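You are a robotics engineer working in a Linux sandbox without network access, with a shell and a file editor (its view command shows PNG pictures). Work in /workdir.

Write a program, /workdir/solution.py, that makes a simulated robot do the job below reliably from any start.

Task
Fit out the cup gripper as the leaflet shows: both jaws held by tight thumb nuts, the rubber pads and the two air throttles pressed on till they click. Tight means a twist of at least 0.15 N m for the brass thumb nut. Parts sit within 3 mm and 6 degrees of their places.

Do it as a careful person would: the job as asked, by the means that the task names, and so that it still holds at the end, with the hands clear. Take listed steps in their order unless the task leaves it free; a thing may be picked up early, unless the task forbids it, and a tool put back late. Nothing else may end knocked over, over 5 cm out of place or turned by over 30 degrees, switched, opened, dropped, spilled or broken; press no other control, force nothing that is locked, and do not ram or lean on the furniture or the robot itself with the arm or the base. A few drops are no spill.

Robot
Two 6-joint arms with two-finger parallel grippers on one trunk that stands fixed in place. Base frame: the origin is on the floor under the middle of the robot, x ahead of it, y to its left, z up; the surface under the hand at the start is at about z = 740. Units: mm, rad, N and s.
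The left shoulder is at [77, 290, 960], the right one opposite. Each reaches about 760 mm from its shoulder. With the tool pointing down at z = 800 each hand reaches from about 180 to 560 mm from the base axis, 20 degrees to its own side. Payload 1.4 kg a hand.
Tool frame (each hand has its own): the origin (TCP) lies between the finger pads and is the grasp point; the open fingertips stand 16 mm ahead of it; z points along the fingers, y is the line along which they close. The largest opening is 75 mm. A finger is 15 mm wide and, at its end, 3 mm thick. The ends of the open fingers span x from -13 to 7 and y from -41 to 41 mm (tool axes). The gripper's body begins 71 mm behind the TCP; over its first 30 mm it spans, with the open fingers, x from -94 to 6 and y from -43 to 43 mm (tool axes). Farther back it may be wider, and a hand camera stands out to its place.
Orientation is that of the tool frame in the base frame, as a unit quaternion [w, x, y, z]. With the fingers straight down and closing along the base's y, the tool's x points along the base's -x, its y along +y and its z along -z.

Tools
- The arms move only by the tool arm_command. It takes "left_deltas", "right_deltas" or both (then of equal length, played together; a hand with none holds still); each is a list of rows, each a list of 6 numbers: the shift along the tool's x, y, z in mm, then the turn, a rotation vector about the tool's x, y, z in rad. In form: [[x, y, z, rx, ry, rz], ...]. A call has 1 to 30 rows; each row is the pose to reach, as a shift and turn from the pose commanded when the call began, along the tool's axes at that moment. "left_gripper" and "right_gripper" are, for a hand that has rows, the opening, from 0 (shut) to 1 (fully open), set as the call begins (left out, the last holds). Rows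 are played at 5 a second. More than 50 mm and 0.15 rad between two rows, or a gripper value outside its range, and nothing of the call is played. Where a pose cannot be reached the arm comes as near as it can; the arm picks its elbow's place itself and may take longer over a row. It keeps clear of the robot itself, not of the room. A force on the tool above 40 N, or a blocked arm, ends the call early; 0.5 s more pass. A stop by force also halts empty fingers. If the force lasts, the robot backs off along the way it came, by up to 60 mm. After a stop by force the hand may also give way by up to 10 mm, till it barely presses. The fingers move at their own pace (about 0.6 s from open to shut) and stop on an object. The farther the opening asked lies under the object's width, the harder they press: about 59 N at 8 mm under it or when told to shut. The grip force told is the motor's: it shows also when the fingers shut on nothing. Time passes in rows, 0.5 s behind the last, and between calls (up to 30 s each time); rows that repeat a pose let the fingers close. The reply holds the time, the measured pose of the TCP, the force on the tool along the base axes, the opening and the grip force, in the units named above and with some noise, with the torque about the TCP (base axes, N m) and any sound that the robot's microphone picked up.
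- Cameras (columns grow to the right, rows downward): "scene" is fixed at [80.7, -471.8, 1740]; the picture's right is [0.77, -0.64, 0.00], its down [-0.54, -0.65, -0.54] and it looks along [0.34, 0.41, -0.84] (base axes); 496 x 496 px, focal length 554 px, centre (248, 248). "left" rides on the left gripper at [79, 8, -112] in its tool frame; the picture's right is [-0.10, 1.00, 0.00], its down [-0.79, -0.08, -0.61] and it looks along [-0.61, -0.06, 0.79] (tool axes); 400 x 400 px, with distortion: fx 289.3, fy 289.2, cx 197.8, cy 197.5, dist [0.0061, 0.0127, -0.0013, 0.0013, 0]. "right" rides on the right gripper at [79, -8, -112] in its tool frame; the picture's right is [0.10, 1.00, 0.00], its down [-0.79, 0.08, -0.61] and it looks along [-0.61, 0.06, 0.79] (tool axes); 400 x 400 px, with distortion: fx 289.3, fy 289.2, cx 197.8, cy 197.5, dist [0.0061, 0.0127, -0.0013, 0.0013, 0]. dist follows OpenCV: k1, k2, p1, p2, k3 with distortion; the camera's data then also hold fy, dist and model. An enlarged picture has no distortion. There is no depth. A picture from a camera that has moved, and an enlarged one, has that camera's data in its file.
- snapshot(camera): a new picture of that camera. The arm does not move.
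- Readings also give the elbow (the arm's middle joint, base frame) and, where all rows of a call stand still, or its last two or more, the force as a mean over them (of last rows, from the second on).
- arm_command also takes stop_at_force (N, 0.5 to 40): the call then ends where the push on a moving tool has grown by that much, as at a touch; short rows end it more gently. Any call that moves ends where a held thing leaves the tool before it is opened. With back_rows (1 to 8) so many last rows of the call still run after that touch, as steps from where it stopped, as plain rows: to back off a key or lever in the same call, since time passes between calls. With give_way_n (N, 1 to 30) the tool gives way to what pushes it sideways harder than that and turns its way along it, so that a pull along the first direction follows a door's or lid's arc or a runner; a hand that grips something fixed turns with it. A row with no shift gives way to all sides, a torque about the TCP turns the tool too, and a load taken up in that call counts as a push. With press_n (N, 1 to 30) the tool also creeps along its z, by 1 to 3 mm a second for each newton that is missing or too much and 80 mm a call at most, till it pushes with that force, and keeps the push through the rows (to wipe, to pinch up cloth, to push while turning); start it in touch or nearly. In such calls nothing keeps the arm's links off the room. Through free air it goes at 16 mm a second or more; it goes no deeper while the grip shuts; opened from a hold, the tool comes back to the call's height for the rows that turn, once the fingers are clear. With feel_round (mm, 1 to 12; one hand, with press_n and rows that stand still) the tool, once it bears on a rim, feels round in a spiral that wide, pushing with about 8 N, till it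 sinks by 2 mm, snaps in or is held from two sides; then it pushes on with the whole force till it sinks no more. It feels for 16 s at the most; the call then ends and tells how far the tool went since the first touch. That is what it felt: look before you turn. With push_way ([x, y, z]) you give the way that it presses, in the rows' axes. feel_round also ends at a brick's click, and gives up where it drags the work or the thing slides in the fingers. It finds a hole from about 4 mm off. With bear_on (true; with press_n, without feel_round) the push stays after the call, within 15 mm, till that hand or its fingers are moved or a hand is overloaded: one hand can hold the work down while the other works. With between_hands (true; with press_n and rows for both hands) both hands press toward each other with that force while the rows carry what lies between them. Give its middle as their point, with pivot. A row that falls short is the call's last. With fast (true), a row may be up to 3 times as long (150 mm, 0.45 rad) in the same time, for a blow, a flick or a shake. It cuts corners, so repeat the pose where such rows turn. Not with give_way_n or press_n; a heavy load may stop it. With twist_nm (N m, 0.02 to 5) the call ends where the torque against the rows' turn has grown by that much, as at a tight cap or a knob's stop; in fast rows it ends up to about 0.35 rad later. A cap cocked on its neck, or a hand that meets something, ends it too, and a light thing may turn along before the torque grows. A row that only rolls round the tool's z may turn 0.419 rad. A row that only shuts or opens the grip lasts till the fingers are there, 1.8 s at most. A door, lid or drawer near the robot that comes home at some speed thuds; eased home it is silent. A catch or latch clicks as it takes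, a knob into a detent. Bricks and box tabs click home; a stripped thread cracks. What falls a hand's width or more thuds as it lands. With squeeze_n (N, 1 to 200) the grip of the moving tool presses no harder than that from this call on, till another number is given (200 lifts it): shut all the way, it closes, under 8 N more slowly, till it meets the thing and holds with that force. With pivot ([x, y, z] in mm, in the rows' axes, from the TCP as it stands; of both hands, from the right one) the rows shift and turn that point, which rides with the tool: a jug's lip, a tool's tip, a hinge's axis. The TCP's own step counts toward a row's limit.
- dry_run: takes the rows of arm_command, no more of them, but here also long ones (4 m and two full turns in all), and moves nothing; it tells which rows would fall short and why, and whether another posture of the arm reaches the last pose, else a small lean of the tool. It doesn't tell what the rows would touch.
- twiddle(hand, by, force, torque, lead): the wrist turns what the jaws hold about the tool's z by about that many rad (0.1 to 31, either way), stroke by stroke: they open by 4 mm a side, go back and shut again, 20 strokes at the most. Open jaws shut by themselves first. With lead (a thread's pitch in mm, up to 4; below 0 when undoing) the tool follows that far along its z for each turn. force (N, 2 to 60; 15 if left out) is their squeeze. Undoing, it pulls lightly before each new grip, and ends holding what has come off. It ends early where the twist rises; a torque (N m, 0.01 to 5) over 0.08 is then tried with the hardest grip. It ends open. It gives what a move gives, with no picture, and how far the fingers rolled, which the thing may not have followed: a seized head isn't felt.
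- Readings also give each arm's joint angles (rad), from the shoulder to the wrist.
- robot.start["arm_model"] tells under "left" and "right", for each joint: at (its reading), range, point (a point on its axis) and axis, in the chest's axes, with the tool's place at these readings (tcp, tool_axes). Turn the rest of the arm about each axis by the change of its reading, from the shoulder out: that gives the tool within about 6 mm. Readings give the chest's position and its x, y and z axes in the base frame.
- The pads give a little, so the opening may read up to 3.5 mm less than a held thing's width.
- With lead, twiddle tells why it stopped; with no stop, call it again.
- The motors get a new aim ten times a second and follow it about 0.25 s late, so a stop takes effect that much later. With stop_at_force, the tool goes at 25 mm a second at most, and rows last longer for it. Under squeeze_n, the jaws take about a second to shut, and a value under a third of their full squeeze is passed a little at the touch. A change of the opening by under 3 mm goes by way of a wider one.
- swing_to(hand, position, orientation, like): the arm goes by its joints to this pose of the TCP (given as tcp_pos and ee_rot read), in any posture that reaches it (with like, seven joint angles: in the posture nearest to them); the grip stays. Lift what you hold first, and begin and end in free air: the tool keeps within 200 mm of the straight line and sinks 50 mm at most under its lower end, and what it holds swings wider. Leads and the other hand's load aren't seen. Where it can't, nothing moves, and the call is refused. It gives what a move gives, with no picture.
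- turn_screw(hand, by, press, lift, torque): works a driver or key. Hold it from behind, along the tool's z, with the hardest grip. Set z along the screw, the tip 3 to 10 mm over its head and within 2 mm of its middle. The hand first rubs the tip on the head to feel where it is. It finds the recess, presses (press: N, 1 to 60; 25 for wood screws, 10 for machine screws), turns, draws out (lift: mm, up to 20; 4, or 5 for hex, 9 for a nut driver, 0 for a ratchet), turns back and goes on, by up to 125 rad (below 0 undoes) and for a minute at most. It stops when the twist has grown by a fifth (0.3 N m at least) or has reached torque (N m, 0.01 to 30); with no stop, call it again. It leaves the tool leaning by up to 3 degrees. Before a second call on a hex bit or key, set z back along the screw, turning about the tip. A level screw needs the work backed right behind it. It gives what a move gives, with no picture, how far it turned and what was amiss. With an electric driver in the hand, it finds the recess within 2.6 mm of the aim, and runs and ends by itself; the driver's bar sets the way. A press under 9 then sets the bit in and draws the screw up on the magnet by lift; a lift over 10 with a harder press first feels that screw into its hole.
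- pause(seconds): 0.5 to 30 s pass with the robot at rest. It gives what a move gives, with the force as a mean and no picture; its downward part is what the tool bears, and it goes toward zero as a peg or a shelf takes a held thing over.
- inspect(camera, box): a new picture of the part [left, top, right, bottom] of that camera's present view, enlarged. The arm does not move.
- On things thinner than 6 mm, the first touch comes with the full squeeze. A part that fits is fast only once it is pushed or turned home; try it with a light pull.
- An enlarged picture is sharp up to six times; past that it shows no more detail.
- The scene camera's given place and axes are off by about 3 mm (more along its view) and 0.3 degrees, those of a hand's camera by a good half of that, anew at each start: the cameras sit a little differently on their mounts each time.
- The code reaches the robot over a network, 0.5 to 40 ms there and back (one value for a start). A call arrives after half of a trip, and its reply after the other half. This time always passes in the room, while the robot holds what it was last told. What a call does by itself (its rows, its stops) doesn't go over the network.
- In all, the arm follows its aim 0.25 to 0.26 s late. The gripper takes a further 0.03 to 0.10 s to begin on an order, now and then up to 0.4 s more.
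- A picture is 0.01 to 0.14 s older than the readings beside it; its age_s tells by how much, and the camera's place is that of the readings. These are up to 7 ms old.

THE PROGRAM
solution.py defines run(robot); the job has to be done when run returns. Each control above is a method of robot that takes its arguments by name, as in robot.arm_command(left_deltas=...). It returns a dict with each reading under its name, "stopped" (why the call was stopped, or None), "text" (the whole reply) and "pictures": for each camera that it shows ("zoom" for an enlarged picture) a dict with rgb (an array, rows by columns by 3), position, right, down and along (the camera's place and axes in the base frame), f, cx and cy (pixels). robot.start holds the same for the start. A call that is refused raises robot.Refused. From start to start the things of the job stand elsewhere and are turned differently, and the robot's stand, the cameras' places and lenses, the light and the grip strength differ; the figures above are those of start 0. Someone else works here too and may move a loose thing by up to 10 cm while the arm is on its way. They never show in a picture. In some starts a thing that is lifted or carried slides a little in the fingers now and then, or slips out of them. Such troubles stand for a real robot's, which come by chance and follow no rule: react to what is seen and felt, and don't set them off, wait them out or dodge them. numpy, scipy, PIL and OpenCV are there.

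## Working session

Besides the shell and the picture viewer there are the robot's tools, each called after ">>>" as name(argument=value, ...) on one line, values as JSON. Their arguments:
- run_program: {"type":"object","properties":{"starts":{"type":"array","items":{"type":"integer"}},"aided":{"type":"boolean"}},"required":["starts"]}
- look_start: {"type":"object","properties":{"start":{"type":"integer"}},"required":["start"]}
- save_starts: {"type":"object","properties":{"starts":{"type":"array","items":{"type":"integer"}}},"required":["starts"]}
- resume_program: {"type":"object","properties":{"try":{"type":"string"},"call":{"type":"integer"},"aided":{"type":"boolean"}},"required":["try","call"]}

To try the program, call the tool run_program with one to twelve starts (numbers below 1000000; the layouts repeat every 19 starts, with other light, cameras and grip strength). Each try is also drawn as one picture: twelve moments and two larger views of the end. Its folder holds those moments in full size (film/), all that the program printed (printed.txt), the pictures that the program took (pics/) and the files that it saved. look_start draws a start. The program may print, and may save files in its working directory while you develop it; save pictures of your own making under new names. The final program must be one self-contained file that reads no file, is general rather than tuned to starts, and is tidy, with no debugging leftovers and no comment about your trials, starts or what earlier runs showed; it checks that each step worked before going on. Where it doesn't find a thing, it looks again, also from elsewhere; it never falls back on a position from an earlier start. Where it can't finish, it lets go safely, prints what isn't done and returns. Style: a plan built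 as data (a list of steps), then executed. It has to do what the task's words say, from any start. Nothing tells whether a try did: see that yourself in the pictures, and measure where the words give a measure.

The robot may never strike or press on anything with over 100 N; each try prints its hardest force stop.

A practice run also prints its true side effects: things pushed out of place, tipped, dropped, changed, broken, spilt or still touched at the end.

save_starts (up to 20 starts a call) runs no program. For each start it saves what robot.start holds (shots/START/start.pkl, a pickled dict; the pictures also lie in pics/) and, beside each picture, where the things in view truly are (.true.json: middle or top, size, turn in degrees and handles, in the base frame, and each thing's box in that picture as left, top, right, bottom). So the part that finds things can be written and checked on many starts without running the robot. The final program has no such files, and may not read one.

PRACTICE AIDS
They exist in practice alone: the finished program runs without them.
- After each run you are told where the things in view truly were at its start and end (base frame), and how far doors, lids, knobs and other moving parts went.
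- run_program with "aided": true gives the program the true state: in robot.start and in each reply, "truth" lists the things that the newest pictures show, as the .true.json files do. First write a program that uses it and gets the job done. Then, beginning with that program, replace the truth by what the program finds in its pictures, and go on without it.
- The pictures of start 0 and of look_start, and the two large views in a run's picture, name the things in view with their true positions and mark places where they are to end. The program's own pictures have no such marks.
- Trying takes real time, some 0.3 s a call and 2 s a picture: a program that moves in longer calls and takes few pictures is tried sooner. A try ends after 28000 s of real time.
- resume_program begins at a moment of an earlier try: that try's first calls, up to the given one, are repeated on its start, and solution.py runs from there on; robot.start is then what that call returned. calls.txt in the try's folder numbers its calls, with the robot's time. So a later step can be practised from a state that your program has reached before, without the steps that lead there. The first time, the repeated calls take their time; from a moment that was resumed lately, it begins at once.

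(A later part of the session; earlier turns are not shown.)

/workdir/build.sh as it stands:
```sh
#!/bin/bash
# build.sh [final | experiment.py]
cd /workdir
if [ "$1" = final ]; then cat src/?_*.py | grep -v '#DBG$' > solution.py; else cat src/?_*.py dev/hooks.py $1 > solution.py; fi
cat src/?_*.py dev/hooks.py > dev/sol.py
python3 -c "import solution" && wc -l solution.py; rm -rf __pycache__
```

View /tmp/a.png

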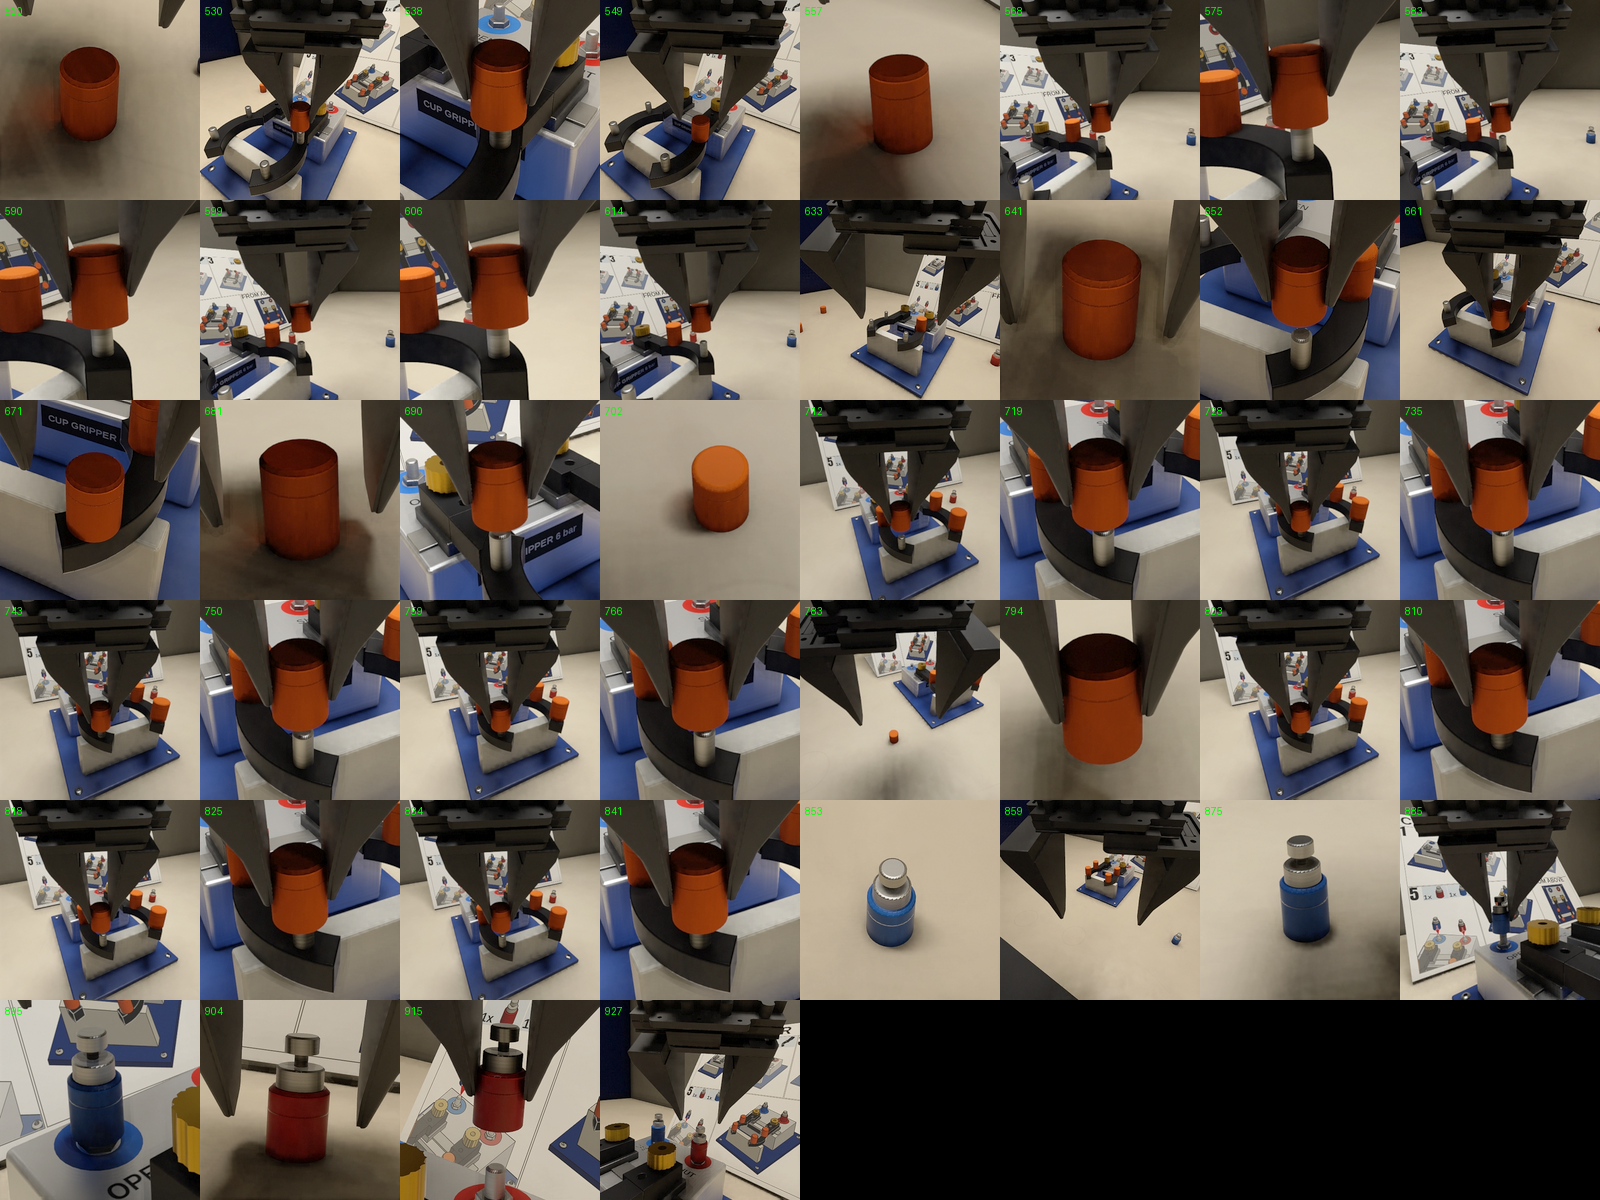

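```bash
cd /workdir && cp -r src dev/src_run35 && ./build.sh
```

```text
1803 solution.py
```

>>> run_program(starts=[123,125,132,133,134,135,136,137,138], aided=true)

```text
start 123: the program ran to its end; ended at 1040 s after 618 calls; force stops 0; side effects: none; picture: runs/036_start123/film.png
truly, at the start (base frame, mm): left gripper jaw middle [376.0, -93.0, 755.0], turned 167.0 degrees; right gripper jaw middle [495.0, 145.0, 755.0], turned 19.0 degrees; brass thumb nut middle [505.0, -126.0, 747.0], turned 154.0 degrees; brass thumb nut middle [501.0, -258.0, 747.0], turned 130.0 degrees; rubber grip pad middle [553.0, 325.0, 752.0], turned 124.0 degrees; rubber grip pad middle [413.0, 75.0, 752.0], turned -65.0 degrees; rubber grip pad middle [438.0, 248.0, 752.0], turned 120.0 degrees; rubber grip pad middle [701.0, 175.0, 752.0], turned -76.0 degrees; blue air throttle middle [424.0, -308.0, 757.0], turned -124.0 degrees; red air throttle middle [626.0, -211.0, 757.0], turned -173.0 degrees
truly, at the end (base frame, mm): left gripper jaw middle [528.0, 9.0, 821.0], turned -90.0 degrees; right gripper jaw middle [528.0, -69.0, 821.0], turned -90.0 degrees; brass thumb nut middle [588.0, 3.0, 827.0], turned 93.0 degrees; brass thumb nut middle [588.0, -63.0, 827.0], turned 166.0 degrees; rubber grip pad middle [473.0, 9.0, 833.0], turned 100.0 degrees; rubber grip pad middle [524.0, -72.0, 833.0], turned -65.0 degrees; rubber grip pad middle [524.0, 13.0, 833.0], turned 105.0 degrees; rubber grip pad middle [473.0, -69.0, 833.0], turned -104.0 degrees; blue air throttle middle [640.0, 3.0, 820.0], turned -62.0 degrees; red air throttle middle [640.0, -63.0, 820.0], turned -162.0 degrees
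Setback: the rubber pad is not where it was put
The cup gripper is fitted out.

start 125: the program ran to its end; ended at 1017 s after 610 calls; force stops 0; side effects: none; picture: runs/036_start125/film.png
truly, at the start (base frame, mm): left gripper jaw middle [388.0, -186.0, 755.0], turned -100.0 degrees; right gripper jaw middle [338.0, 22.0, 755.0], turned 58.0 degrees; brass thumb nut middle [335.0, -281.0, 747.0], turned 2.0 degrees; brass thumb nut middle [406.0, -295.0, 747.0], turned 146.0 degrees; rubber grip pad middle [411.0, 308.0, 752.0], turned -9.0 degrees; rubber grip pad middle [473.0, 263.0, 752.0], turned 125.0 degrees; rubber grip pad middle [516.0, 350.0, 752.0], turned 140.0 degrees; rubber grip pad middle [483.0, 183.0, 752.0], turned 173.0 degrees; blue air throttle middle [543.0, -363.0, 757.0], turned 174.0 degrees; red air throttle middle [647.0, -253.0, 757.0], turned -123.0 degrees
truly, at the end (base frame, mm): left gripper jaw middle [528.0, 9.0, 821.0], turned -90.0 degrees; right gripper jaw middle [528.0, -69.0, 821.0], turned -90.0 degrees; brass thumb nut middle [588.0, -63.0, 827.0], turned -40.0 degrees; brass thumb nut middle [588.0, 3.0, 827.0], turned 124.0 degrees; rubber grip pad middle [524.0, 12.0, 833.0], turned -35.0 degrees; rubber grip pad middle [473.0, -69.0, 833.0], turned 95.0 degrees; rubber grip pad middle [473.0, 9.0, 833.0], turned 118.0 degrees; rubber grip pad middle [524.0, -72.0, 833.0], turned 153.0 degrees; blue air throttle middle [640.0, 3.0, 820.0], turned -119.0 degrees; red air throttle middle [640.0, -63.0, 820.0], turned -99.0 degrees
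Setback: stopped in row 9 (right hand): the held thing left the tool; the commanded pose is now the measured one
The cup gripper is fitted out.

start 132: the program ran to its end; ended at 1071 s after 640 calls; force stops 0; side effects: none; picture: runs/036_start132/film.png
truly, at the start (base frame, mm): left gripper jaw middle [447.0, -158.0, 755.0], turned 153.0 degrees; right gripper jaw middle [453.0, 125.0, 755.0], turned -55.0 degrees; brass thumb nut middle [358.0, -253.0, 747.0], turned 9.0 degrees; brass thumb nut middle [543.0, -300.0, 747.0], turned 91.0 degrees; rubber grip pad middle [427.0, 383.0, 752.0], turned 132.0 degrees; rubber grip pad middle [337.0, 251.0, 752.0], turned -169.0 degrees; rubber grip pad middle [622.0, 331.0, 752.0], turned 117.0 degrees; rubber grip pad middle [476.0, 271.0, 752.0], turned -85.0 degrees; blue air throttle middle [585.0, -324.0, 757.0], turned 4.0 degrees; red air throttle middle [525.0, -388.0, 757.0], turned 141.0 degrees
truly, at the end (base frame, mm): left gripper jaw middle [529.0, 59.0, 821.0], turned -90.0 degrees; right gripper jaw middle [528.0, -19.0, 821.0], turned -90.0 degrees; brass thumb nut middle [588.0, -13.0, 827.0], turned 107.0 degrees; brass thumb nut middle [588.0, 53.0, 827.0], turned 119.0 degrees; rubber grip pad middle [474.0, 60.0, 833.0], turned 100.0 degrees; rubber grip pad middle [524.0, 63.0, 833.0], turned -157.0 degrees; rubber grip pad middle [473.0, -19.0, 833.0], turned 81.0 degrees; rubber grip pad middle [524.0, -23.0, 833.0], turned -106.0 degrees; blue air throttle middle [640.0, 53.0, 820.0], turned 46.0 degrees; red air throttle middle [640.0, -13.0, 820.0], turned 176.0 degrees
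The cup gripper is fitted out.

start 133: the program ran to its end; ended at 1103 s after 662 calls; force stops 0; side effects: none; picture: runs/036_start133/film.png
truly, at the start (base frame, mm): left gripper jaw middle [423.0, -113.0, 755.0], turned -101.0 degrees; right gripper jaw middle [410.0, 144.0, 755.0], turned 75.0 degrees; brass thumb nut middle [451.0, -280.0, 747.0], turned 2.0 degrees; brass thumb nut middle [475.0, -397.0, 747.0], turned 121.0 degrees; rubber grip pad middle [374.0, 396.0, 752.0], turned -85.0 degrees; rubber grip pad middle [436.0, 208.0, 752.0], turned -123.0 degrees; rubber grip pad middle [483.0, 233.0, 752.0], turned -88.0 degrees; rubber grip pad middle [589.0, 288.0, 752.0], turned 114.0 degrees; blue air throttle middle [556.0, -444.0, 757.0], turned -81.0 degrees; red air throttle middle [629.0, -151.0, 757.0], turned -8.0 degrees
truly, at the end (base frame, mm): left gripper jaw middle [529.0, 58.0, 821.0], turned -90.0 degrees; right gripper jaw middle [528.0, -19.0, 821.0], turned -90.0 degrees; brass thumb nut middle [588.0, 53.0, 827.0], turned 76.0 degrees; brass thumb nut middle [588.0, -13.0, 827.0], turned 166.0 degrees; rubber grip pad middle [474.0, 59.0, 833.0], turned -114.0 degrees; rubber grip pad middle [473.0, -19.0, 833.0], turned -134.0 degrees; rubber grip pad middle [524.0, -23.0, 833.0], turned -128.0 degrees; rubber grip pad middle [524.0, 62.0, 833.0], turned 88.0 degrees; blue air throttle middle [640.0, 53.0, 820.0], turned -39.0 degrees; red air throttle middle [640.0, -13.0, 820.0], turned 14.0 degrees
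The cup gripper is fitted out.

start 134: the program ran to its end; ended at 937 s after 548 calls; force stops 0; side effects: none; picture: runs/036_start134/film.png
truly, at the start (base frame, mm): left gripper jaw middle [367.0, -23.0, 755.0], turned -131.0 degrees; right gripper jaw middle [350.0, 128.0, 755.0], turned -175.0 degrees; brass thumb nut middle [557.0, -77.0, 747.0], turned 163.0 degrees; brass thumb nut middle [464.0, -162.0, 747.0], turned 153.0 degrees; rubber grip pad middle [482.0, 351.0, 752.0], turned 4.0 degrees; rubber grip pad middle [555.0, 205.0, 752.0], turned -83.0 degrees; rubber grip pad middle [507.0, 287.0, 752.0], turned -52.0 degrees; rubber grip pad middle [601.0, 230.0, 752.0], turned 147.0 degrees; blue air throttle middle [493.0, -254.0, 757.0], turned 172.0 degrees; red air throttle middle [692.0, -177.0, 757.0], turned 103.0 degrees
truly, at the end (base frame, mm): left gripper jaw middle [528.0, 109.0, 821.0], turned -90.0 degrees; right gripper jaw middle [529.0, 31.0, 821.0], turned -90.0 degrees; brass thumb nut middle [588.0, 103.0, 827.0], turned -169.0 degrees; brass thumb nut middle [588.0, 37.0, 827.0], turned -174.0 degrees; rubber grip pad middle [473.0, 109.0, 833.0], turned -1.0 degrees; rubber grip pad middle [524.0, 27.0, 833.0], turned -108.0 degrees; rubber grip pad middle [524.0, 113.0, 833.0], turned -71.0 degrees; rubber grip pad middle [474.0, 30.0, 833.0], turned 131.0 degrees; blue air throttle middle [640.0, 103.0, 820.0], turned -134.0 degrees; red air throttle middle [640.0, 37.0, 820.0], turned 122.0 degrees
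The cup gripper is fitted out.

start 135: the program ran to its end; ended at 938 s after 549 calls; force stops 0; side effects: none; picture: runs/036_start135/film.png
truly, at the start (base frame, mm): left gripper jaw middle [374.0, -43.0, 755.0], turned 54.0 degrees; right gripper jaw middle [412.0, 218.0, 755.0], turned -42.0 degrees; brass thumb nut middle [528.0, -119.0, 747.0], turned -177.0 degrees; brass thumb nut middle [387.0, -245.0, 747.0], turned 110.0 degrees; rubber grip pad middle [429.0, 316.0, 752.0], turned -95.0 degrees; rubber grip pad middle [497.0, 346.0, 752.0], turned -66.0 degrees; rubber grip pad middle [486.0, 529.0, 752.0], turned -44.0 degrees; rubber grip pad middle [619.0, 301.0, 752.0], turned 54.0 degrees; blue air throttle middle [429.0, -195.0, 757.0], turned -174.0 degrees; red air throttle middle [399.0, -150.0, 757.0], turned -116.0 degrees
truly, at the end (base frame, mm): left gripper jaw middle [528.0, 109.0, 821.0], turned -90.0 degrees; right gripper jaw middle [529.0, 31.0, 821.0], turned -90.0 degrees; brass thumb nut middle [588.0, 103.0, 827.0], turned -126.0 degrees; brass thumb nut middle [588.0, 37.0, 827.0], turned 158.0 degrees; rubber grip pad middle [473.0, 31.0, 833.0], turned -106.0 degrees; rubber grip pad middle [524.0, 113.0, 833.0], turned -87.0 degrees; rubber grip pad middle [473.0, 109.0, 833.0], turned -68.0 degrees; rubber grip pad middle [524.0, 27.0, 833.0], turned 26.0 degrees; blue air throttle middle [640.0, 103.0, 820.0], turned -151.0 degrees; red air throttle middle [640.0, 37.0, 820.0], turned -68.0 degrees
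The cup gripper is fitted out.

start 136: the program ran to its end; ended at 1343 s after 800 calls; force stops 1, the hardest at 40 N; side effects: none; picture: runs/036_start136/film.png
truly, at the start (base frame, mm): left gripper jaw middle [513.0, -176.0, 755.0], turned 85.0 degrees; right gripper jaw middle [619.0, 181.0, 755.0], turned 117.0 degrees; brass thumb nut middle [533.0, -298.0, 747.0], turned 63.0 degrees; brass thumb nut middle [449.0, -249.0, 747.0], turned 172.0 degrees; rubber grip pad middle [375.0, 396.0, 752.0], turned 160.0 degrees; rubber grip pad middle [430.0, 326.0, 752.0], turned 67.0 degrees; rubber grip pad middle [566.0, 367.0, 752.0], turned 28.0 degrees; rubber grip pad middle [690.0, 311.0, 752.0], turned 67.0 degrees; blue air throttle middle [485.0, -374.0, 757.0], turned 99.0 degrees; red air throttle middle [765.0, -229.0, 757.0], turned 17.0 degrees
truly, at the end (base frame, mm): left gripper jaw middle [578.0, 59.0, 821.0], turned -90.0 degrees; right gripper jaw middle [578.0, -19.0, 821.0], turned -90.0 degrees; brass thumb nut middle [638.0, -13.0, 827.0], turned -61.0 degrees; brass thumb nut middle [638.0, 53.0, 827.0], turned -146.0 degrees; rubber grip pad middle [523.0, 59.0, 833.0], turned 135.0 degrees; rubber grip pad middle [574.0, 63.0, 833.0], turned 67.0 degrees; rubber grip pad middle [523.0, -19.0, 833.0], turned 0.0 degrees; rubber grip pad middle [574.0, -23.0, 833.0], turned 43.0 degrees; blue air throttle middle [690.0, 53.0, 820.0], turned 152.0 degrees; red air throttle middle [690.0, -13.0, 820.0], turned 23.0 degrees
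Setback: stopped in row 10 (left hand): the held thing left the tool; the commanded pose is now the measured one
Setback: stopped in row 5 (right hand): the force on the tool passed its limit at 40 N (the readings are from after the stop); the commanded pose is now the measured one
Setback: stopped in row 1 (right hand): the held thing left the tool; the commanded pose is now the measured one
Setback: the red throttle does not sit right
Setback: the red throttle has come off its click again
The cup gripper is fitted out.

start 137: the program ran to its end; ended at 949 s after 573 calls; force stops 0; side effects: none; picture: runs/036_start137/film.png
truly, at the start (base frame, mm): left gripper jaw middle [326.0, 41.0, 755.0], turned 153.0 degrees; right gripper jaw middle [477.0, 247.0, 755.0], turned 111.0 degrees; brass thumb nut middle [422.0, -74.0, 747.0], turned 12.0 degrees; brass thumb nut middle [295.0, -110.0, 747.0], turned 124.0 degrees; rubber grip pad middle [373.0, 371.0, 752.0], turned -171.0 degrees; rubber grip pad middle [533.0, 397.0, 752.0], turned -88.0 degrees; rubber grip pad middle [504.0, 351.0, 752.0], turned -139.0 degrees; rubber grip pad middle [578.0, 339.0, 752.0], turned -73.0 degrees; blue air throttle middle [667.0, -293.0, 757.0], turned 162.0 degrees; red air throttle middle [557.0, -170.0, 757.0], turned 117.0 degrees
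truly, at the end (base frame, mm): left gripper jaw middle [528.0, 159.0, 821.0], turned -90.0 degrees; right gripper jaw middle [528.0, 81.0, 821.0], turned -90.0 degrees; brass thumb nut middle [588.0, 153.0, 827.0], turned 66.0 degrees; brass thumb nut middle [588.0, 87.0, 827.0], turned -157.0 degrees; rubber grip pad middle [473.0, 159.0, 833.0], turned -173.0 degrees; rubber grip pad middle [524.0, 163.0, 833.0], turned -113.0 degrees; rubber grip pad middle [473.0, 81.0, 833.0], turned -130.0 degrees; rubber grip pad middle [524.0, 78.0, 833.0], turned -88.0 degrees; blue air throttle middle [640.0, 153.0, 820.0], turned -127.0 degrees; red air throttle middle [640.0, 87.0, 820.0], turned -179.0 degrees
The cup gripper is fitted out.

start 138: the program ran to its end; ended at 1083 s after 644 calls; force stops 0; side effects: none; picture: runs/036_start138/film.png
truly, at the start (base frame, mm): left gripper jaw middle [429.0, -68.0, 755.0], turned -160.0 degrees; right gripper jaw middle [343.0, 197.0, 755.0], turned 28.0 degrees; brass thumb nut middle [439.0, -204.0, 747.0], turned -23.0 degrees; brass thumb nut middle [440.0, -312.0, 747.0], turned -23.0 degrees; rubber grip pad middle [481.0, 288.0, 752.0], turned -14.0 degrees; rubber grip pad middle [433.0, 209.0, 752.0], turned 39.0 degrees; rubber grip pad middle [602.0, 286.0, 752.0], turned 4.0 degrees; rubber grip pad middle [525.0, 270.0, 752.0], turned -128.0 degrees; blue air throttle middle [506.0, -280.0, 757.0], turned -76.0 degrees; red air throttle middle [556.0, -167.0, 757.0], turned 122.0 degrees
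truly, at the end (base frame, mm): left gripper jaw middle [528.0, 59.0, 821.0], turned -90.0 degrees; right gripper jaw middle [528.0, -19.0, 821.0], turned -90.0 degrees; brass thumb nut middle [588.0, 53.0, 827.0], turned 13.0 degrees; brass thumb nut middle [588.0, -13.0, 827.0], turned -37.0 degrees; rubber grip pad middle [473.0, 59.0, 833.0], turned -28.0 degrees; rubber grip pad middle [524.0, -22.0, 833.0], turned 28.0 degrees; rubber grip pad middle [524.0, 63.0, 833.0], turned -24.0 degrees; rubber grip pad middle [473.0, -19.0, 833.0], turned -134.0 degrees; blue air throttle middle [640.0, 53.0, 820.0], turned -26.0 degrees; red air throttle middle [640.0, -13.0, 820.0], turned 133.0 degrees
Setback: the left jaw has slipped out of the fingers
The cup gripper is fitted out.
```

```bash
cd /workdir; grep -E "fingers|calib" runs/036_start123/notes.txt | cut -c1-250; sed -n '/begin right inner pad/,/begin blue/p' runs/036_start123/notes.txt | grep -v -E "pick|found|gripped" | cut -c1-150
```

```text
[7 9s] fingers right 0.955 [ 0.55  0.98  0.25 -0.   -0.   -0.  ]
[10 11s] calib [0. 0. 0. 0. 0. 0.] [ -0.     1.76  -1.57 -33.58  14.29   8.1 ] [569.71 -22.98 740.     0.     0.     0.02] [0.07 0.   0.12 0.07 0.17 0.04]
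[12 14s] calib [0. 0. 0. 0. 0. 0.] [ -0.     0.07   0.9  -33.7    8.52  19.4 ] [570.02 -25.89 740.     0.     0.     0.01] [0.4  0.19 0.38 0.08 0.39 0.6 ]
[14 17s] calib [0. 0. 0. 0. 0. 0.] [  0.    -4.82   8.5  -35.61   8.98  15.34] [568.32 -25.45 740.     0.     0.     0.01] [0.66 1.65 0.87 1.14 0.63 0.54]
[37 40s] fingers left 1.0 [ 2.12  1.58 -1.7  -0.   -0.   -0.  ]
[38 40s] calib [13.57  1.48  4.02  2.61  6.18 18.87] [  3.9   -5.83   9.93 -36.02   9.51  14.14] [566.93 -23.41 740.     0.     0.     0.02] [0.6  1.62 0.94 1.03 0.69 0.54]
[40 43s] calib [14.76  3.82  1.87  4.96  7.91 21.26] [  5.61  -4.96   8.69 -35.63   8.7   16.02] [566.78 -22.72 740.     0.     0.     0.02] [0.61 1.62 0.89 1.25 0.86 0.55]
[42 46s] calib [14.39 -0.53  8.81  2.94  7.14 18.19] [  7.78  -5.48   9.43 -35.86   9.16  14.95] [565.98 -21.53 740.     0.     0.     0.02] [0.6  1.62 1.19 1.92 1.03 0.54]
[407 709s] CHECKPOINT begin right inner pad
[411 716s] leg rubber pad [2.67 1.56] 1.561 right tilt 0.4 at [ 0.    0.   15.52] 19.8 from [415.11  79.84 740.19] 0.536 0.019 to [529.07 -64.29 819.4
[421 732s] held 0.781 0.792 [ 0.15  0.03  0.23  0.07 -0.34 -0.06]
[424 735s] bearings 0.79 836 [-0.33 -0.43  1.19] [ 4.07 -1.17  1.75]
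[424 735s] held 0.688 0.698 [ 0.02  0.01  0.05  0.02 -0.11 -0.02]
[424 735s] sight [-0.11  0.35 28.61 -6.41  3.   -0.86] F [3.5 0.7 0.3]
[427 740s] bearings 0.78 879 [ 0.02  0.07 -0.01] [0.55 1.25 0.94]
[427 740s] held 0.719 0.698 [-0.    0.01  0.01  0.01 -0.1  -0.01]
[427 740s] sight [ 1.66 -1.03 27.08 -3.97 -0.92 -2.96] F [3.6 2.1 0.1]
[428 746s] HEARD snap
[428 746s] lower 3.0 3.5 [ 0.3  -0.42 -1.84 -1.36  4.47  1.5 ] F [-0.5  0.4  3.8]
[429 747s] eased [ 0.7  -0.61 -1.39 -3.04  8.97  5.03] F [-0.1  0.1  1.4]
[433 750s] bearings 0.78 809 [ 0.53 -1.22 -0.05] [-1.9   0.27 -0.74]
[433 750s] seated [ 0.64  0.01 -0.81 -1.41 -4.51 -0.09]
[433 750s] CHECKPOINT begin right outer pad
[437 758s] leg rubber pad [  5.45 214.7 ] 5.454 left tilt 0.788 at [ 0.    0.   16.19] 19.8 from [704.84 185.39 740.11] -0.192 0.011 to [477.77 -61.65
[444 767s] held 0.667 0.76 [ 0.27 -0.2  -0.02  4.94  3.29 -3.33]
[447 771s] bearings 0.74 718 [-4.53  0.59  3.59] [-12.95   8.6    2.09]
[447 771s] held 0.688 0.729 [ 0.07  0.06 -0.04  6.54 -2.06 -3.92]
[447 771s] sight [ 3.77  0.4  31.98 20.41 -6.94 -3.4 ] F [0.5 0.5 0.6]
[450 775s] bearings 0.72 737 [0.46 0.71 0.2 ] [-1.36  0.16  0.84]
[450 775s] held 0.729 0.719 [ 0.01  0.    0.02 -0.05  0.22  0.02]
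[450 775s] sight [-0.   -1.45 26.43  2.6   0.58  0.57] F [ 0.3 -0.1  0.1]
[451 781s] lower 3.0 3.5 [-1.14 -0.91 11.73  2.56 -7.07 -3.03] F [-3.7  3.8  7. ]
[453 781s] bearings 0.71 691 [-0.14 -0.31 -2.4 ] [-1.28  1.97 -7.33]
[453 781s] held 0.76 0.729 [ 0.01  0.01 -0.    0.01 -0.15  0.01]
[453 781s] sight [-1.22 -0.56 14.14  4.83 -7.94  4.3 ] F [-3.7  3.8  7. ]
[454 787s] lower 3.0 3.5 [  3.7   -0.2    4.41   2.4  -16.61   1.73] F [ 3.2 -3.5  1.6]
[456 787s] bearings 0.68 624 [ 0.15 -0.29  0.59] [ 0.93 -2.9   4.2 ]
[456 787s] held 0.688 0.719 [  0.13   0.04  -0.05   9.75 -11.23  -5.16]
[456 787s] sight [  3.52  -0.05   3.77   9.58 -26.19  -7.53] F [ 3.2 -3.5  1.6]
[457 791s] HEARD snap
[457 791s] lower 0 6.5 [ 2.98 -0.11 -1.84  3.04 -6.77 -0.19] F [ 3.5 -3.3  2.4]
[458 793s] eased [  4.81   1.94  -0.67  13.06 -11.36   3.01] F [-3.6  1.3  1.2]
[462 795s] bearings 0.74 699 [0.11 0.36 1.97] [0.3  1.47 0.81]
[462 795s] SETBACK the rubber pad is not where it was put [('carry_out', 1725), ('press_on', 1524), ('leave', 1462), ('measure', 1454)]
[466 802s] CHECKPOINT begin right outer pad
[470 809s] bearings 0.82 1401 [-1.2   0.95  0.18] [-1.69  6.86  5.34]
[470 809s] on seat [ 1.51  0.72 -1.27 -1.28 -8.36  0.78]
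[470 809s] leg rubber pad [1.34 1.03] 1.034 right tilt 0.3 at [ 0.    0.   15.13] 19.8 from [479.27 -60.9  818.2 ] 0.365 0.008 to [479.27 -60.9  818.2
[473 813s] bearings 0.88 735 [ 0.11 -1.3   1.21] [5.82 9.99 4.56]
[476 820s] lower 3.0 3.5 [ 1.29 -0.54 -1.98 -4.35  4.67  1.89] F [-0.6  0.1  2. ]
[477 822s] eased [ 1.53 -0.36 -1.61 -5.86  7.22  1.23] F [-1.3  0.4  1.1]
[481 824s] bearings 0.91 666 [-0.47  1.24  0.26] [-0.55 -2.05  2.94]
[481 824s] seated [ 0.9   0.2  -1.6  -4.88 -3.85  0.18]
[481 824s] CHECKPOINT begin left inner pad
[485 831s] leg rubber pad [1.73 7.17] 1.729 left tilt 0.5 at [ 0.    0.   15.82] 19.8 from [437.38 256.06 740.24] -0.203 0.025 to [527.24  19.7  819.6
[492 840s] held 0.781 0.781 [-0.04 -0.03 -0.02 -0.08  0.04  0.07]
[495 844s] bearings 0.67 1039 [-2.19 -1.01  1.1 ] [-8.62 -0.87  0.17]
[495 844s] held 0.74 0.76 [-0.03 -0.   -0.01  0.01  0.02 -0.01]
[495 844s] sight [ 1.96  1.6  33.73  4.39  1.13 -0.97] F [-0.1  0.2  0.4]
[498 849s] bearings 0.65 941 [0.33 1.37 0.23] [-2.3   2.98  2.29]
[498 849s] held 0.76 0.729 [-0.02  0.    0.    0.03 -0.01 -0.03]
[498 849s] sight [ 0.11 -2.05 23.58  2.64  2.07 -2.56] F [-4.9  2.3 -1.2]
[501 854s] bearings 0.66 961 [ 0.46  0.08 -0.2 ] [ 0.08 -2.67 -2.03]
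[501 854s] held 0.76 0.75 [-0.02 -0.    0.01  0.01 -0.02 -0.01]
[501 854s] sight [-1.15 -0.17 26.82  0.28  2.57  5.68] F [-1.9  0.1 -1.5]
[502 860s] lower 3.0 3.5 [-1.77 -0.72 13.33 -0.34 -0.59 -5.47] F [ 3.1 -1.4  7.1]
[504 860s] bearings 0.66 863 [-1.37 -0.99 -0.68] [5.49 4.82 0.64]
[504 860s] held 0.812 0.74 [-0.02  0.    0.    0.03  0.02 -0.02]
[504 860s] sight [-1.01  0.79 14.02 -2.81 -7.44 -6.15] F [ 3.1 -1.4  7.1]
[505 867s] lower 3.0 3.5 [ 1.73  0.87 -0.04  5.07 -6.73  4.33] F [-0.2  0.   1.7]
[507 867s] bearings 0.61 800 [-0.18  0.16  0.68] [ 0.18 -0.62  2.38]
[507 867s] held 0.768 0.732 [-0.01 -0.01  0.01 -0.01  0.    0.01]
[507 867s] sight [ 1.95  0.8  -0.71  4.61 -6.26  1.97] F [-0.2  0.   1.7]
[508 870s] HEARD snap
[508 870s] lower 0 6.5 [ 1.68  0.4  -2.8   6.43 -3.73  0.43] F [-0.5  0.6  3.6]
[509 872s] eased [  3.09   1.28  -0.99   5.27 -12.13   6.1 ] F [ 2.1 -2.1  2.7]
[513 875s] bearings 0.65 954 [1.36 1.89 1.85] [-13.26  -1.25  -0.73]
[513 875s] seated [ 2.31  0.44 -1.74  8.66 -7.81 -0.1 ]
[513 875s] CHECKPOINT begin left outer pad
[516 880s] leg rubber pad [  1.36 212.25] 1.36 left tilt 0.4 at [ 0.    0.   15.52] 19.8 from [552.07 336.71 740.22] 0.082 0.023 to [476.1   14.95 819
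[523 888s] held 0.552 0.729 [ 0.34 -0.37 -0.47 -9.81  0.71  7.58]
[526 892s] bearings 0.65 1089 [-1.13  2.3   2.59] [-11.     4.22  -2.65]
[526 892s] held 0.708 0.698 [-0.03 -0.    0.    0.01  0.31 -0.  ]
[526 892s] sight [ 2.99 -1.79 33.15 11.06 -3.18  2.82] F [ 4.  -3.2  1.7]
[529 898s] bearings 0.65 896 [-0.69 -0.91 -0.13] [ 0.13  3.18 -3.  ]
[529 898s] held 0.677 0.688 [-0.02 -0.   -0.   -0.01  0.17  0.01]
[529 898s] sight [ 0.66  1.18 26.68  1.55 -1.8   1.84] F [-0.8 -0.1 -1. ]
[530 904s] lower 3.0 3.5 [-1.11  0.89 11.68 -1.61 -6.34  1.17] F [ 0.7 -1.5  5.8]
[532 904s] bearings 0.64 701 [-0.4   1.26 -0.31] [-0.73  6.14  5.39]
[532 904s] held 0.667 0.688 [ -0.22   0.11   0.22   3.86 -11.69  -2.74]
[532 904s] sight [ -0.52  -0.05  12.21   4.87 -23.62  -6.95] F [ 0.7 -1.5  5.8]
[533 911s] lower 3.0 3.5 [ 2.3  -1.2  -0.59  2.13 -3.47 -0.62] F [-0.6  0.9  0.8]
[535 911s] bearings 0.61 590 [-0.92 -1.4   0.06] [ 1.84 -2.26 -2.25]
[535 911s] held 0.532 0.573 [ 0.02  0.    0.03 -0.   -0.03  0.  ]
[535 911s] sight [ 2.72  0.4  -0.61 -0.34 -1.94  1.63] F [-0.6  0.9  0.8]
[536 915s] HEARD snap
[536 915s] lower 0 6.5 [ 2.82 -0.   -3.5   6.57 -4.73  0.92] F [ 0.5 -0.1  4.6]
[537 917s] eased [ 3.59 -0.4  -2.69  6.88 -8.7   2.96] F [ 1.9 -1.1  2.6]
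[541 919s] bearings 0.78 775 [ 1.11 -0.86  0.27] [-0.98 -2.04 -0.94]
[541 919s] seated [  2.39   0.43  -2.61  11.69 -21.44   0.09]
[541 919s] CHECKPOINT begin blue throttle
```

```bash
cd /workdir && cat src/c_vision.py
```

```text
# ---------------------------------------------------------------- seeing

class View:
    """A picture and the pose of the camera that took it."""

    def __init__(self, picture, pose):
        self.image = cv2.GaussianBlur(np.asarray(picture['rgb'], np.float32), (0, 0), 0.7)
        self.size, self.focal = len(self.image), picture['f']
        self.middle = np.array([picture['cx'], picture['cy']]) - 0.5
        self.place(pose)

    def place(self, pose):
        self.axes, self.eye = pose[:3, :3], pose[:3, 3]

    def local(self, points):
        return (points - self.eye) @ self.axes

    def pixels(self, points):
        local = self.local(points)
        return self.middle + self.focal * local[..., :2] / np.maximum(local[..., 2:], 1)

    def rays(self, pixels):
        return unit(np.insert((pixels - self.middle) / self.focal, 2, 1, axis=-1) @ self.axes.T)

    def on_level(self, pixels, z):
        """Where the rays through pixels meet the height z."""
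        rays = self.rays(pixels)
        return self.eye + rays * (z - self.eye[2]) / np.minimum(rays[..., 2:], -1e-3)

    def shows(self, points, screens, border=3):
        pixels = self.pixels(points)
        shown = ((pixels > border) & (pixels < self.size - 1 - border)).all(1) & (self.local(points)[:, 2] > 20)
        for screen in screens:
            shown[shown] = ~screen.hides(self.eye, points[shown], 0.3)
        return shown

    def sample(self, pixels):
        pixels = pixels.astype(np.float32)
        return cv2.remap(self.image, pixels[..., 0], pixels[..., 1], cv2.INTER_LINEAR,
                         borderMode=cv2.BORDER_REPLICATE)

    def cover(self, things, colours=None):
        """A mask of the pixels in which the things show, or their solids of some colours."""
        mask = np.zeros((self.size, self.size), np.uint8)
        for thing in things:
            for solid in thing.solids:
                if colours is None or solid.colour in colours:
                    corners = self.pixels(apply(thing.pose, solid.corners)).clip(-2e4, 2e4)
                    cv2.fillConvexPoly(mask, cv2.convexHull(corners.round().astype(np.int32)), 1)
        return mask

    def covered(self, patch, parts, margin=10):
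        """Which pixels of a patch lie on one of the parts of its colour, or within a margin round it."""
        gaps = cv2.distanceTransform(1 - self.cover(parts, [patch.colour]), cv2.DIST_L2, 3)
        return gaps[patch.pixels[:, Y], patch.pixels[:, X]] < margin * self.focal / (self.eye[Z] - TABLE)

    def window(self, image, point, reach, size):
        """A view of `reach` round a point, cut from an image that goes with this view."""
        scale = size / 2 / reach * self.local(point)[Z] / self.focal
        offset = size / 2 - scale * self.pixels(point)
        window = copy.copy(self)
        window.size, window.focal, window.middle = size, scale * self.focal, scale * self.middle + offset
        window.image = cv2.warpAffine(image, np.c_[scale * np.eye(2), offset], (size, size))
        return window

    def patches(self, screens, anywhere=()):
        """Yields the patches that stand out from the table; those of some colours also on the screens."""
        def free(colours):
            return cv2.dilate(self.cover(screens, colours), np.ones((9, 9))) == 0

        level, beside = np.log(self.image + 12), free(None)
        table = level[beside & on_bench(self.on_level(np.mgrid[:self.size, :self.size].T, TABLE))]
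        if not len(table):
            return
        red, green, blue = np.moveaxis(level - np.median(table, 0), -1, 0)
        warm, yellow = red - green, green - blue
        grey = (np.abs(warm) < 0.25) & (np.abs(yellow) < 0.25)
        masks = [('orange', (warm > 0.5) & (yellow > 0.25)), ('red', (warm > 0.4) & (yellow < 0.25)),
                 ('brass', (warm < 0.5) & (yellow > 0.35) & (yellow > 1.6 * warm)),
                 ('blue', yellow + warm < -0.55), ('dark', grey & (green < -0.9))]
        if 'dark' in anywhere:              # a fallen jaw may catch the light
            masks.append(('dark', grey & (green < np.where(beside, -0.4, -0.6))))
        for colour, mask in masks:
            scope = free((colour, None)) if colour in anywhere else beside
            mask = cv2.morphologyEx((mask & scope).astype(np.uint8), cv2.MORPH_OPEN, np.ones((2, 2)))
            labels = mask * cv2.connectedComponents(cv2.dilate(mask, np.ones((5, 5))))[1]
            for label in np.flatnonzero(np.bincount(labels.ravel())[1:] > 12) + 1:
                yield Patch(colour, np.argwhere(labels == label)[:, ::-1], scope)


Patch = namedtuple('Patch', 'colour pixels scope')      # the scope is the mask in which it was sought


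def on_bench(points):
    """Whether points lie over the part of the table that the arms can work on."""
    return (points[..., X] > 190) & (np.hypot(points[..., X] - 60, np.abs(points[..., Y]) - 300) < 790)


def tint(rgb, colour):
    """A measure that is higher on things of that colour than beside them."""
    red, green, blue = np.moveaxis(rgb, -1, 0)
    total = red + green + blue + 30
    if colour == 'dark':
        return -np.log(total) / 1.2
    if colour == 'blue':
        return np.interp((blue - red) / total, (-0.08, 0, 0.25), (-0.15, 0, 1))
    if colour == 'brass':
        return np.clip(((green - blue) / total - 0.07) / 0.12, 0, 1)
    return np.clip(((red - green) / total - 0.1) / 0.2, 0, 1)


def find_edges(view, things, screens, reach):
    """Seeks the picture's edge within `reach` pixels of each outline point of the things.

    Returns the points, their normals in the picture, the edges' places along them, and weights.
    """
    found = []
    for thing in things:
        outline = thing.outline(view.eye)
        shown = view.shows(outline[0], [other for other in (*things, *screens) if other is not thing])
        found.append([column[shown] for column in outline])
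    points, normals, colours = (np.concatenate(column) for column in zip(*found))
    pixels, normals = view.pixels(points), unit((normals @ view.axes)[:, :2])
    if not len(points):
        return points, normals, np.zeros(0), np.zeros(0)
    steps = np.arange(-int(reach) - 3, int(reach) + 3.1, 0.5)
    lines = pixels[:, None] + steps[:, None] * normals[:, None]
    aside = (normals[:, ::-1] * (1, -1))[:, None]
    profile = sum(view.sample(lines + k * aside) for k in (-1, 0, 1)) / 3
    slope, steps = norm(profile[:, 6:-2] - profile[:, 2:-6], axis=2), steps[4:-4]
    weight = np.minimum(slope / 40, 1)
    for colour in set(colours) - {'any'}:
        rows = colours == colour
        level, dark = tint(profile[rows], colour), tint(profile[rows], 'dark')
        shaded = np.clip(2 - profile[rows][:, :-8].sum(2) / 35, 0, 1)      # deep shade has no colour to tell
        drop = np.maximum(level[:, :-8] - level[:, 8:], shaded * (dark[:, :-8] - dark[:, 8:]))
        weight[rows] = np.clip(drop / 0.4, 0, 1) * np.minimum(slope[rows] / 15, 1)
    score, rows = weight * np.sqrt(slope), np.arange(len(points))
    score[:, 1:-1] *= (slope[:, 1:-1] >= slope[:, :-2]) & (slope[:, 1:-1] > slope[:, 2:])
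    # Edges are preferred near the one slide of the whole outline that most of them agree on.
    slides = np.mgrid[-1:1:21j, -1:1:21j].reshape(2, -1)
    slides = slides[:, norm(slides, axis=0) <= 1]
    columns = np.searchsorted(steps, reach * normals @ slides - 0.25).clip(0, len(steps) - 1)
    votes = gaussian_filter1d(score, 1 + reach / 4)[rows[:, None], columns].sum(0)
    agreed = reach * normals @ slides[:, np.argmax(votes * (1 - 0.25 * dot(slides.T, slides.T)))]
    best = (score * np.exp(-((steps - agreed[:, None]) / max(2, reach / 2)) ** 2))[:, 1:-1].argmax(1) + 1
    a, b, c = (slope[rows, best + k] for k in (-1, 0, 1))
    offset = steps[best] + 0.5 * np.clip(0.5 * (a - c) / np.minimum(a - 2 * b + c, -1e-6), -1, 1)
    return points, normals, dot(pixels, normals) + offset, weight[rows, best] * (score[rows, best] > 0)


Match = namedtuple('Match', 'motion quality count surprise')


def match(views, things, screens, spread, reach, frame=None, motion=np.eye(4)):
    """Finds the rigid motion that lays the things' outlines on the edges in the views.

    `spread` is how far the things may be off (three shifts and three turns in `frame`, or about
    the first thing's middle) and `reach` how far from the outlines edges are sought at first.
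    The quality of the match is the share of the outline that has an edge under it in the end,
    its surprise the motion measured in spreads.
    """
    frame = things[0].pose @ shift(*things[0].middle) if frame is None else frame
    stiffness = 1 / np.square(spread)
    scales = [view.focal / norm(frame[:3, 3] - view.eye) for view in views]
    row, hits = to_row(inv(frame) @ motion @ frame), []
    finest = 0.6 if things[0].solids is NUT_SOLIDS else 0.3          # a knurl's outline is wavy
    for span in np.geomspace(reach, finest, 2 + int(2.2 * np.log(reach / finest))):
        moved = [Thing(thing.solids, motion @ thing.pose) for thing in things]
        spans = [max(2.0, span * scale) for scale in scales]
        edges = [find_edges(view, moved, screens, s) for view, s in zip(views, spans)]
        undo = inv(motion)
        for tolerance in (4, 2, 1, 1):
            matrix, pull, hits = np.diag(stiffness), -stiffness * row, []
            for view, s, (points, normals, places, weights) in zip(views, spans, edges):
                points = apply(motion @ undo, points)
                local, miss = view.local(points), (places - dot(view.pixels(points), normals)) / (0.35 * s)
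                rate = np.c_[normals, -dot(normals, local[:, :2]) / local[:, 2]] @ view.axes.T @ frame[:3, :3]
                rate *= view.focal / local[:, 2:] / (0.35 * s)
                rate = np.c_[rate, np.cross(apply(inv(frame), points) - row[:3], rate)]
                trust = weights / (1 + (miss / tolerance) ** 2) ** 2
                matrix, pull = matrix + rate.T @ (rate * trust[:, None]), pull + rate.T @ (trust * miss)
                hits += list((np.abs(miss) < 1.7) & (weights > 0.15))
            row = row + np.linalg.solve(matrix, pull)
            motion = frame @ from_row(row) @ inv(frame)
    sketch(views, things, screens, motion, hits, row)  #DBG
    return Match(motion, sum(hits) / max(len(hits), 20), len(hits), np.abs(row / spread).max())


def search(views, things, screens, spread, reach, frame=None):
    """Matches things and, while the outcome is doubtful, starts again from there and from round about."""
    best = match(views, things, screens, spread, reach, frame)
    around = [shift(*step * reach * axis) for axis in views[0].axes.T[:2] for step in (1.6, -1.6)]
    for start in (None, *around, None):
        if best.quality < (0.8 if start is None else 0.6):
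            found = match(views, things, screens, spread, reach, frame, best.motion if start is None else start)
            best = found if found.quality > best.quality + 0.02 else best
    return best


STANDING = (5, 5, 3, 0.015, 0.015, 0.1)     # how far a loose part may be from where it seems to be
FALLEN = (4, 4, 4, 0.12, 0.12, 0.12)


def best_match(views, options, screens, reach, quality, spread=None, least=30, insist=False):
    """Moves each option to where it matches and sorts them, best first; returns the best that is good enough."""
    scores, good = {}, []
    for option in options:
        leeway = spread or (STANDING if lean(option.pose) < 0.1 else FALLEN)
        found = (search if insist else match)(views, [option], screens, leeway, reach)
        option.pose = found.motion @ option.pose
        scores[option] = (found.quality - 0.4) * np.sqrt(found.count)
        if found.quality > quality and found.count >= least and found.surprise < 5:
            good.append(option)
            if insist and found.quality > 0.82:
                break
    options.sort(key=lambda option: -scores.get(option, -np.inf))
    return max(good, key=scores.get, default=None)


def contest(views, options, screens, quality, least):
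    """Matches options in rounds, the better ones going on; returns the winner if it is good enough."""
    for reach in (6, 5, 3, 3, 2):
        best = best_match(views, options, screens, reach, quality, least=least)
        options = options[:1 + len(options) // 3]
    return best


def attitudes(kind, fallen):
    """Groups of the ways in which a part may be turned, standing or also fallen over."""
    yaws = turn(Z, np.arange(0, 2 * np.pi, np.pi / 24))
    if kind.round:
        tumbles = [turn(X, np.pi), *yaws[::4] @ turn(X, np.pi / 2)]
        return [[attitude] for attitude in [np.eye(4)] + tumbles * fallen]
    tumbles = [turn(Y, [-0.25, 0, 0.25]) @ turn(X, roll) for roll in np.arange(0.2, 2 * np.pi, np.pi / 7)]
    return [(half[:, None] @ tumble).reshape(-1, 4, 4)
            for tumble in [np.eye(4)] + tumbles * fallen for half in np.split(yaws, 2)]


def guesses(kind, view, patch, level, fallen):
    """The poses, resting at a level, in which a part of that kind covers a patch best."""
    part = Thing(kind.solids, np.eye(4))
    point = view.on_level(patch.pixels.mean(0), level + 10)
    area = on_bench(point) * len(patch.pixels) * (view.local(point)[Z] / view.focal) ** 2
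    if not (70 < area < 1500 if kind.round else 1000 < area < 12000):
        return []
    evidence = -patch.scope.astype(np.float32)
    evidence[patch.pixels[:, Y], patch.pixels[:, X]] = 4 if kind.round else 1
    window = view.window(evidence, point, 1.7 * part.radius, 100)

    def fit(attitude):
        height = ((part.middle - part.corners) @ attitude[Z, :3]).max()
        centred = attitude @ shift(*-part.middle)
        part.pose = shift(*window.on_level(np.full(2, 50), level + height)) @ centred
        template = window.cover([part], [kind.colour])[18:82, 18:82].astype(np.float32)
        _, score, _, corner = cv2.minMaxLoc(cv2.matchTemplate(window.image, template, cv2.TM_CCORR))
        return score, shift(*window.on_level(np.add(corner, 32), level + height)) @ centred

    fits = [max(map(fit, group), key=lambda fit: fit[0]) for group in attitudes(kind, fallen)]
    top = max(score for score, _ in fits)
    return [Thing(kind.solids, pose, kind) for score, pose in fits if kind.round or score >= top - 0.4 * abs(top)]
```

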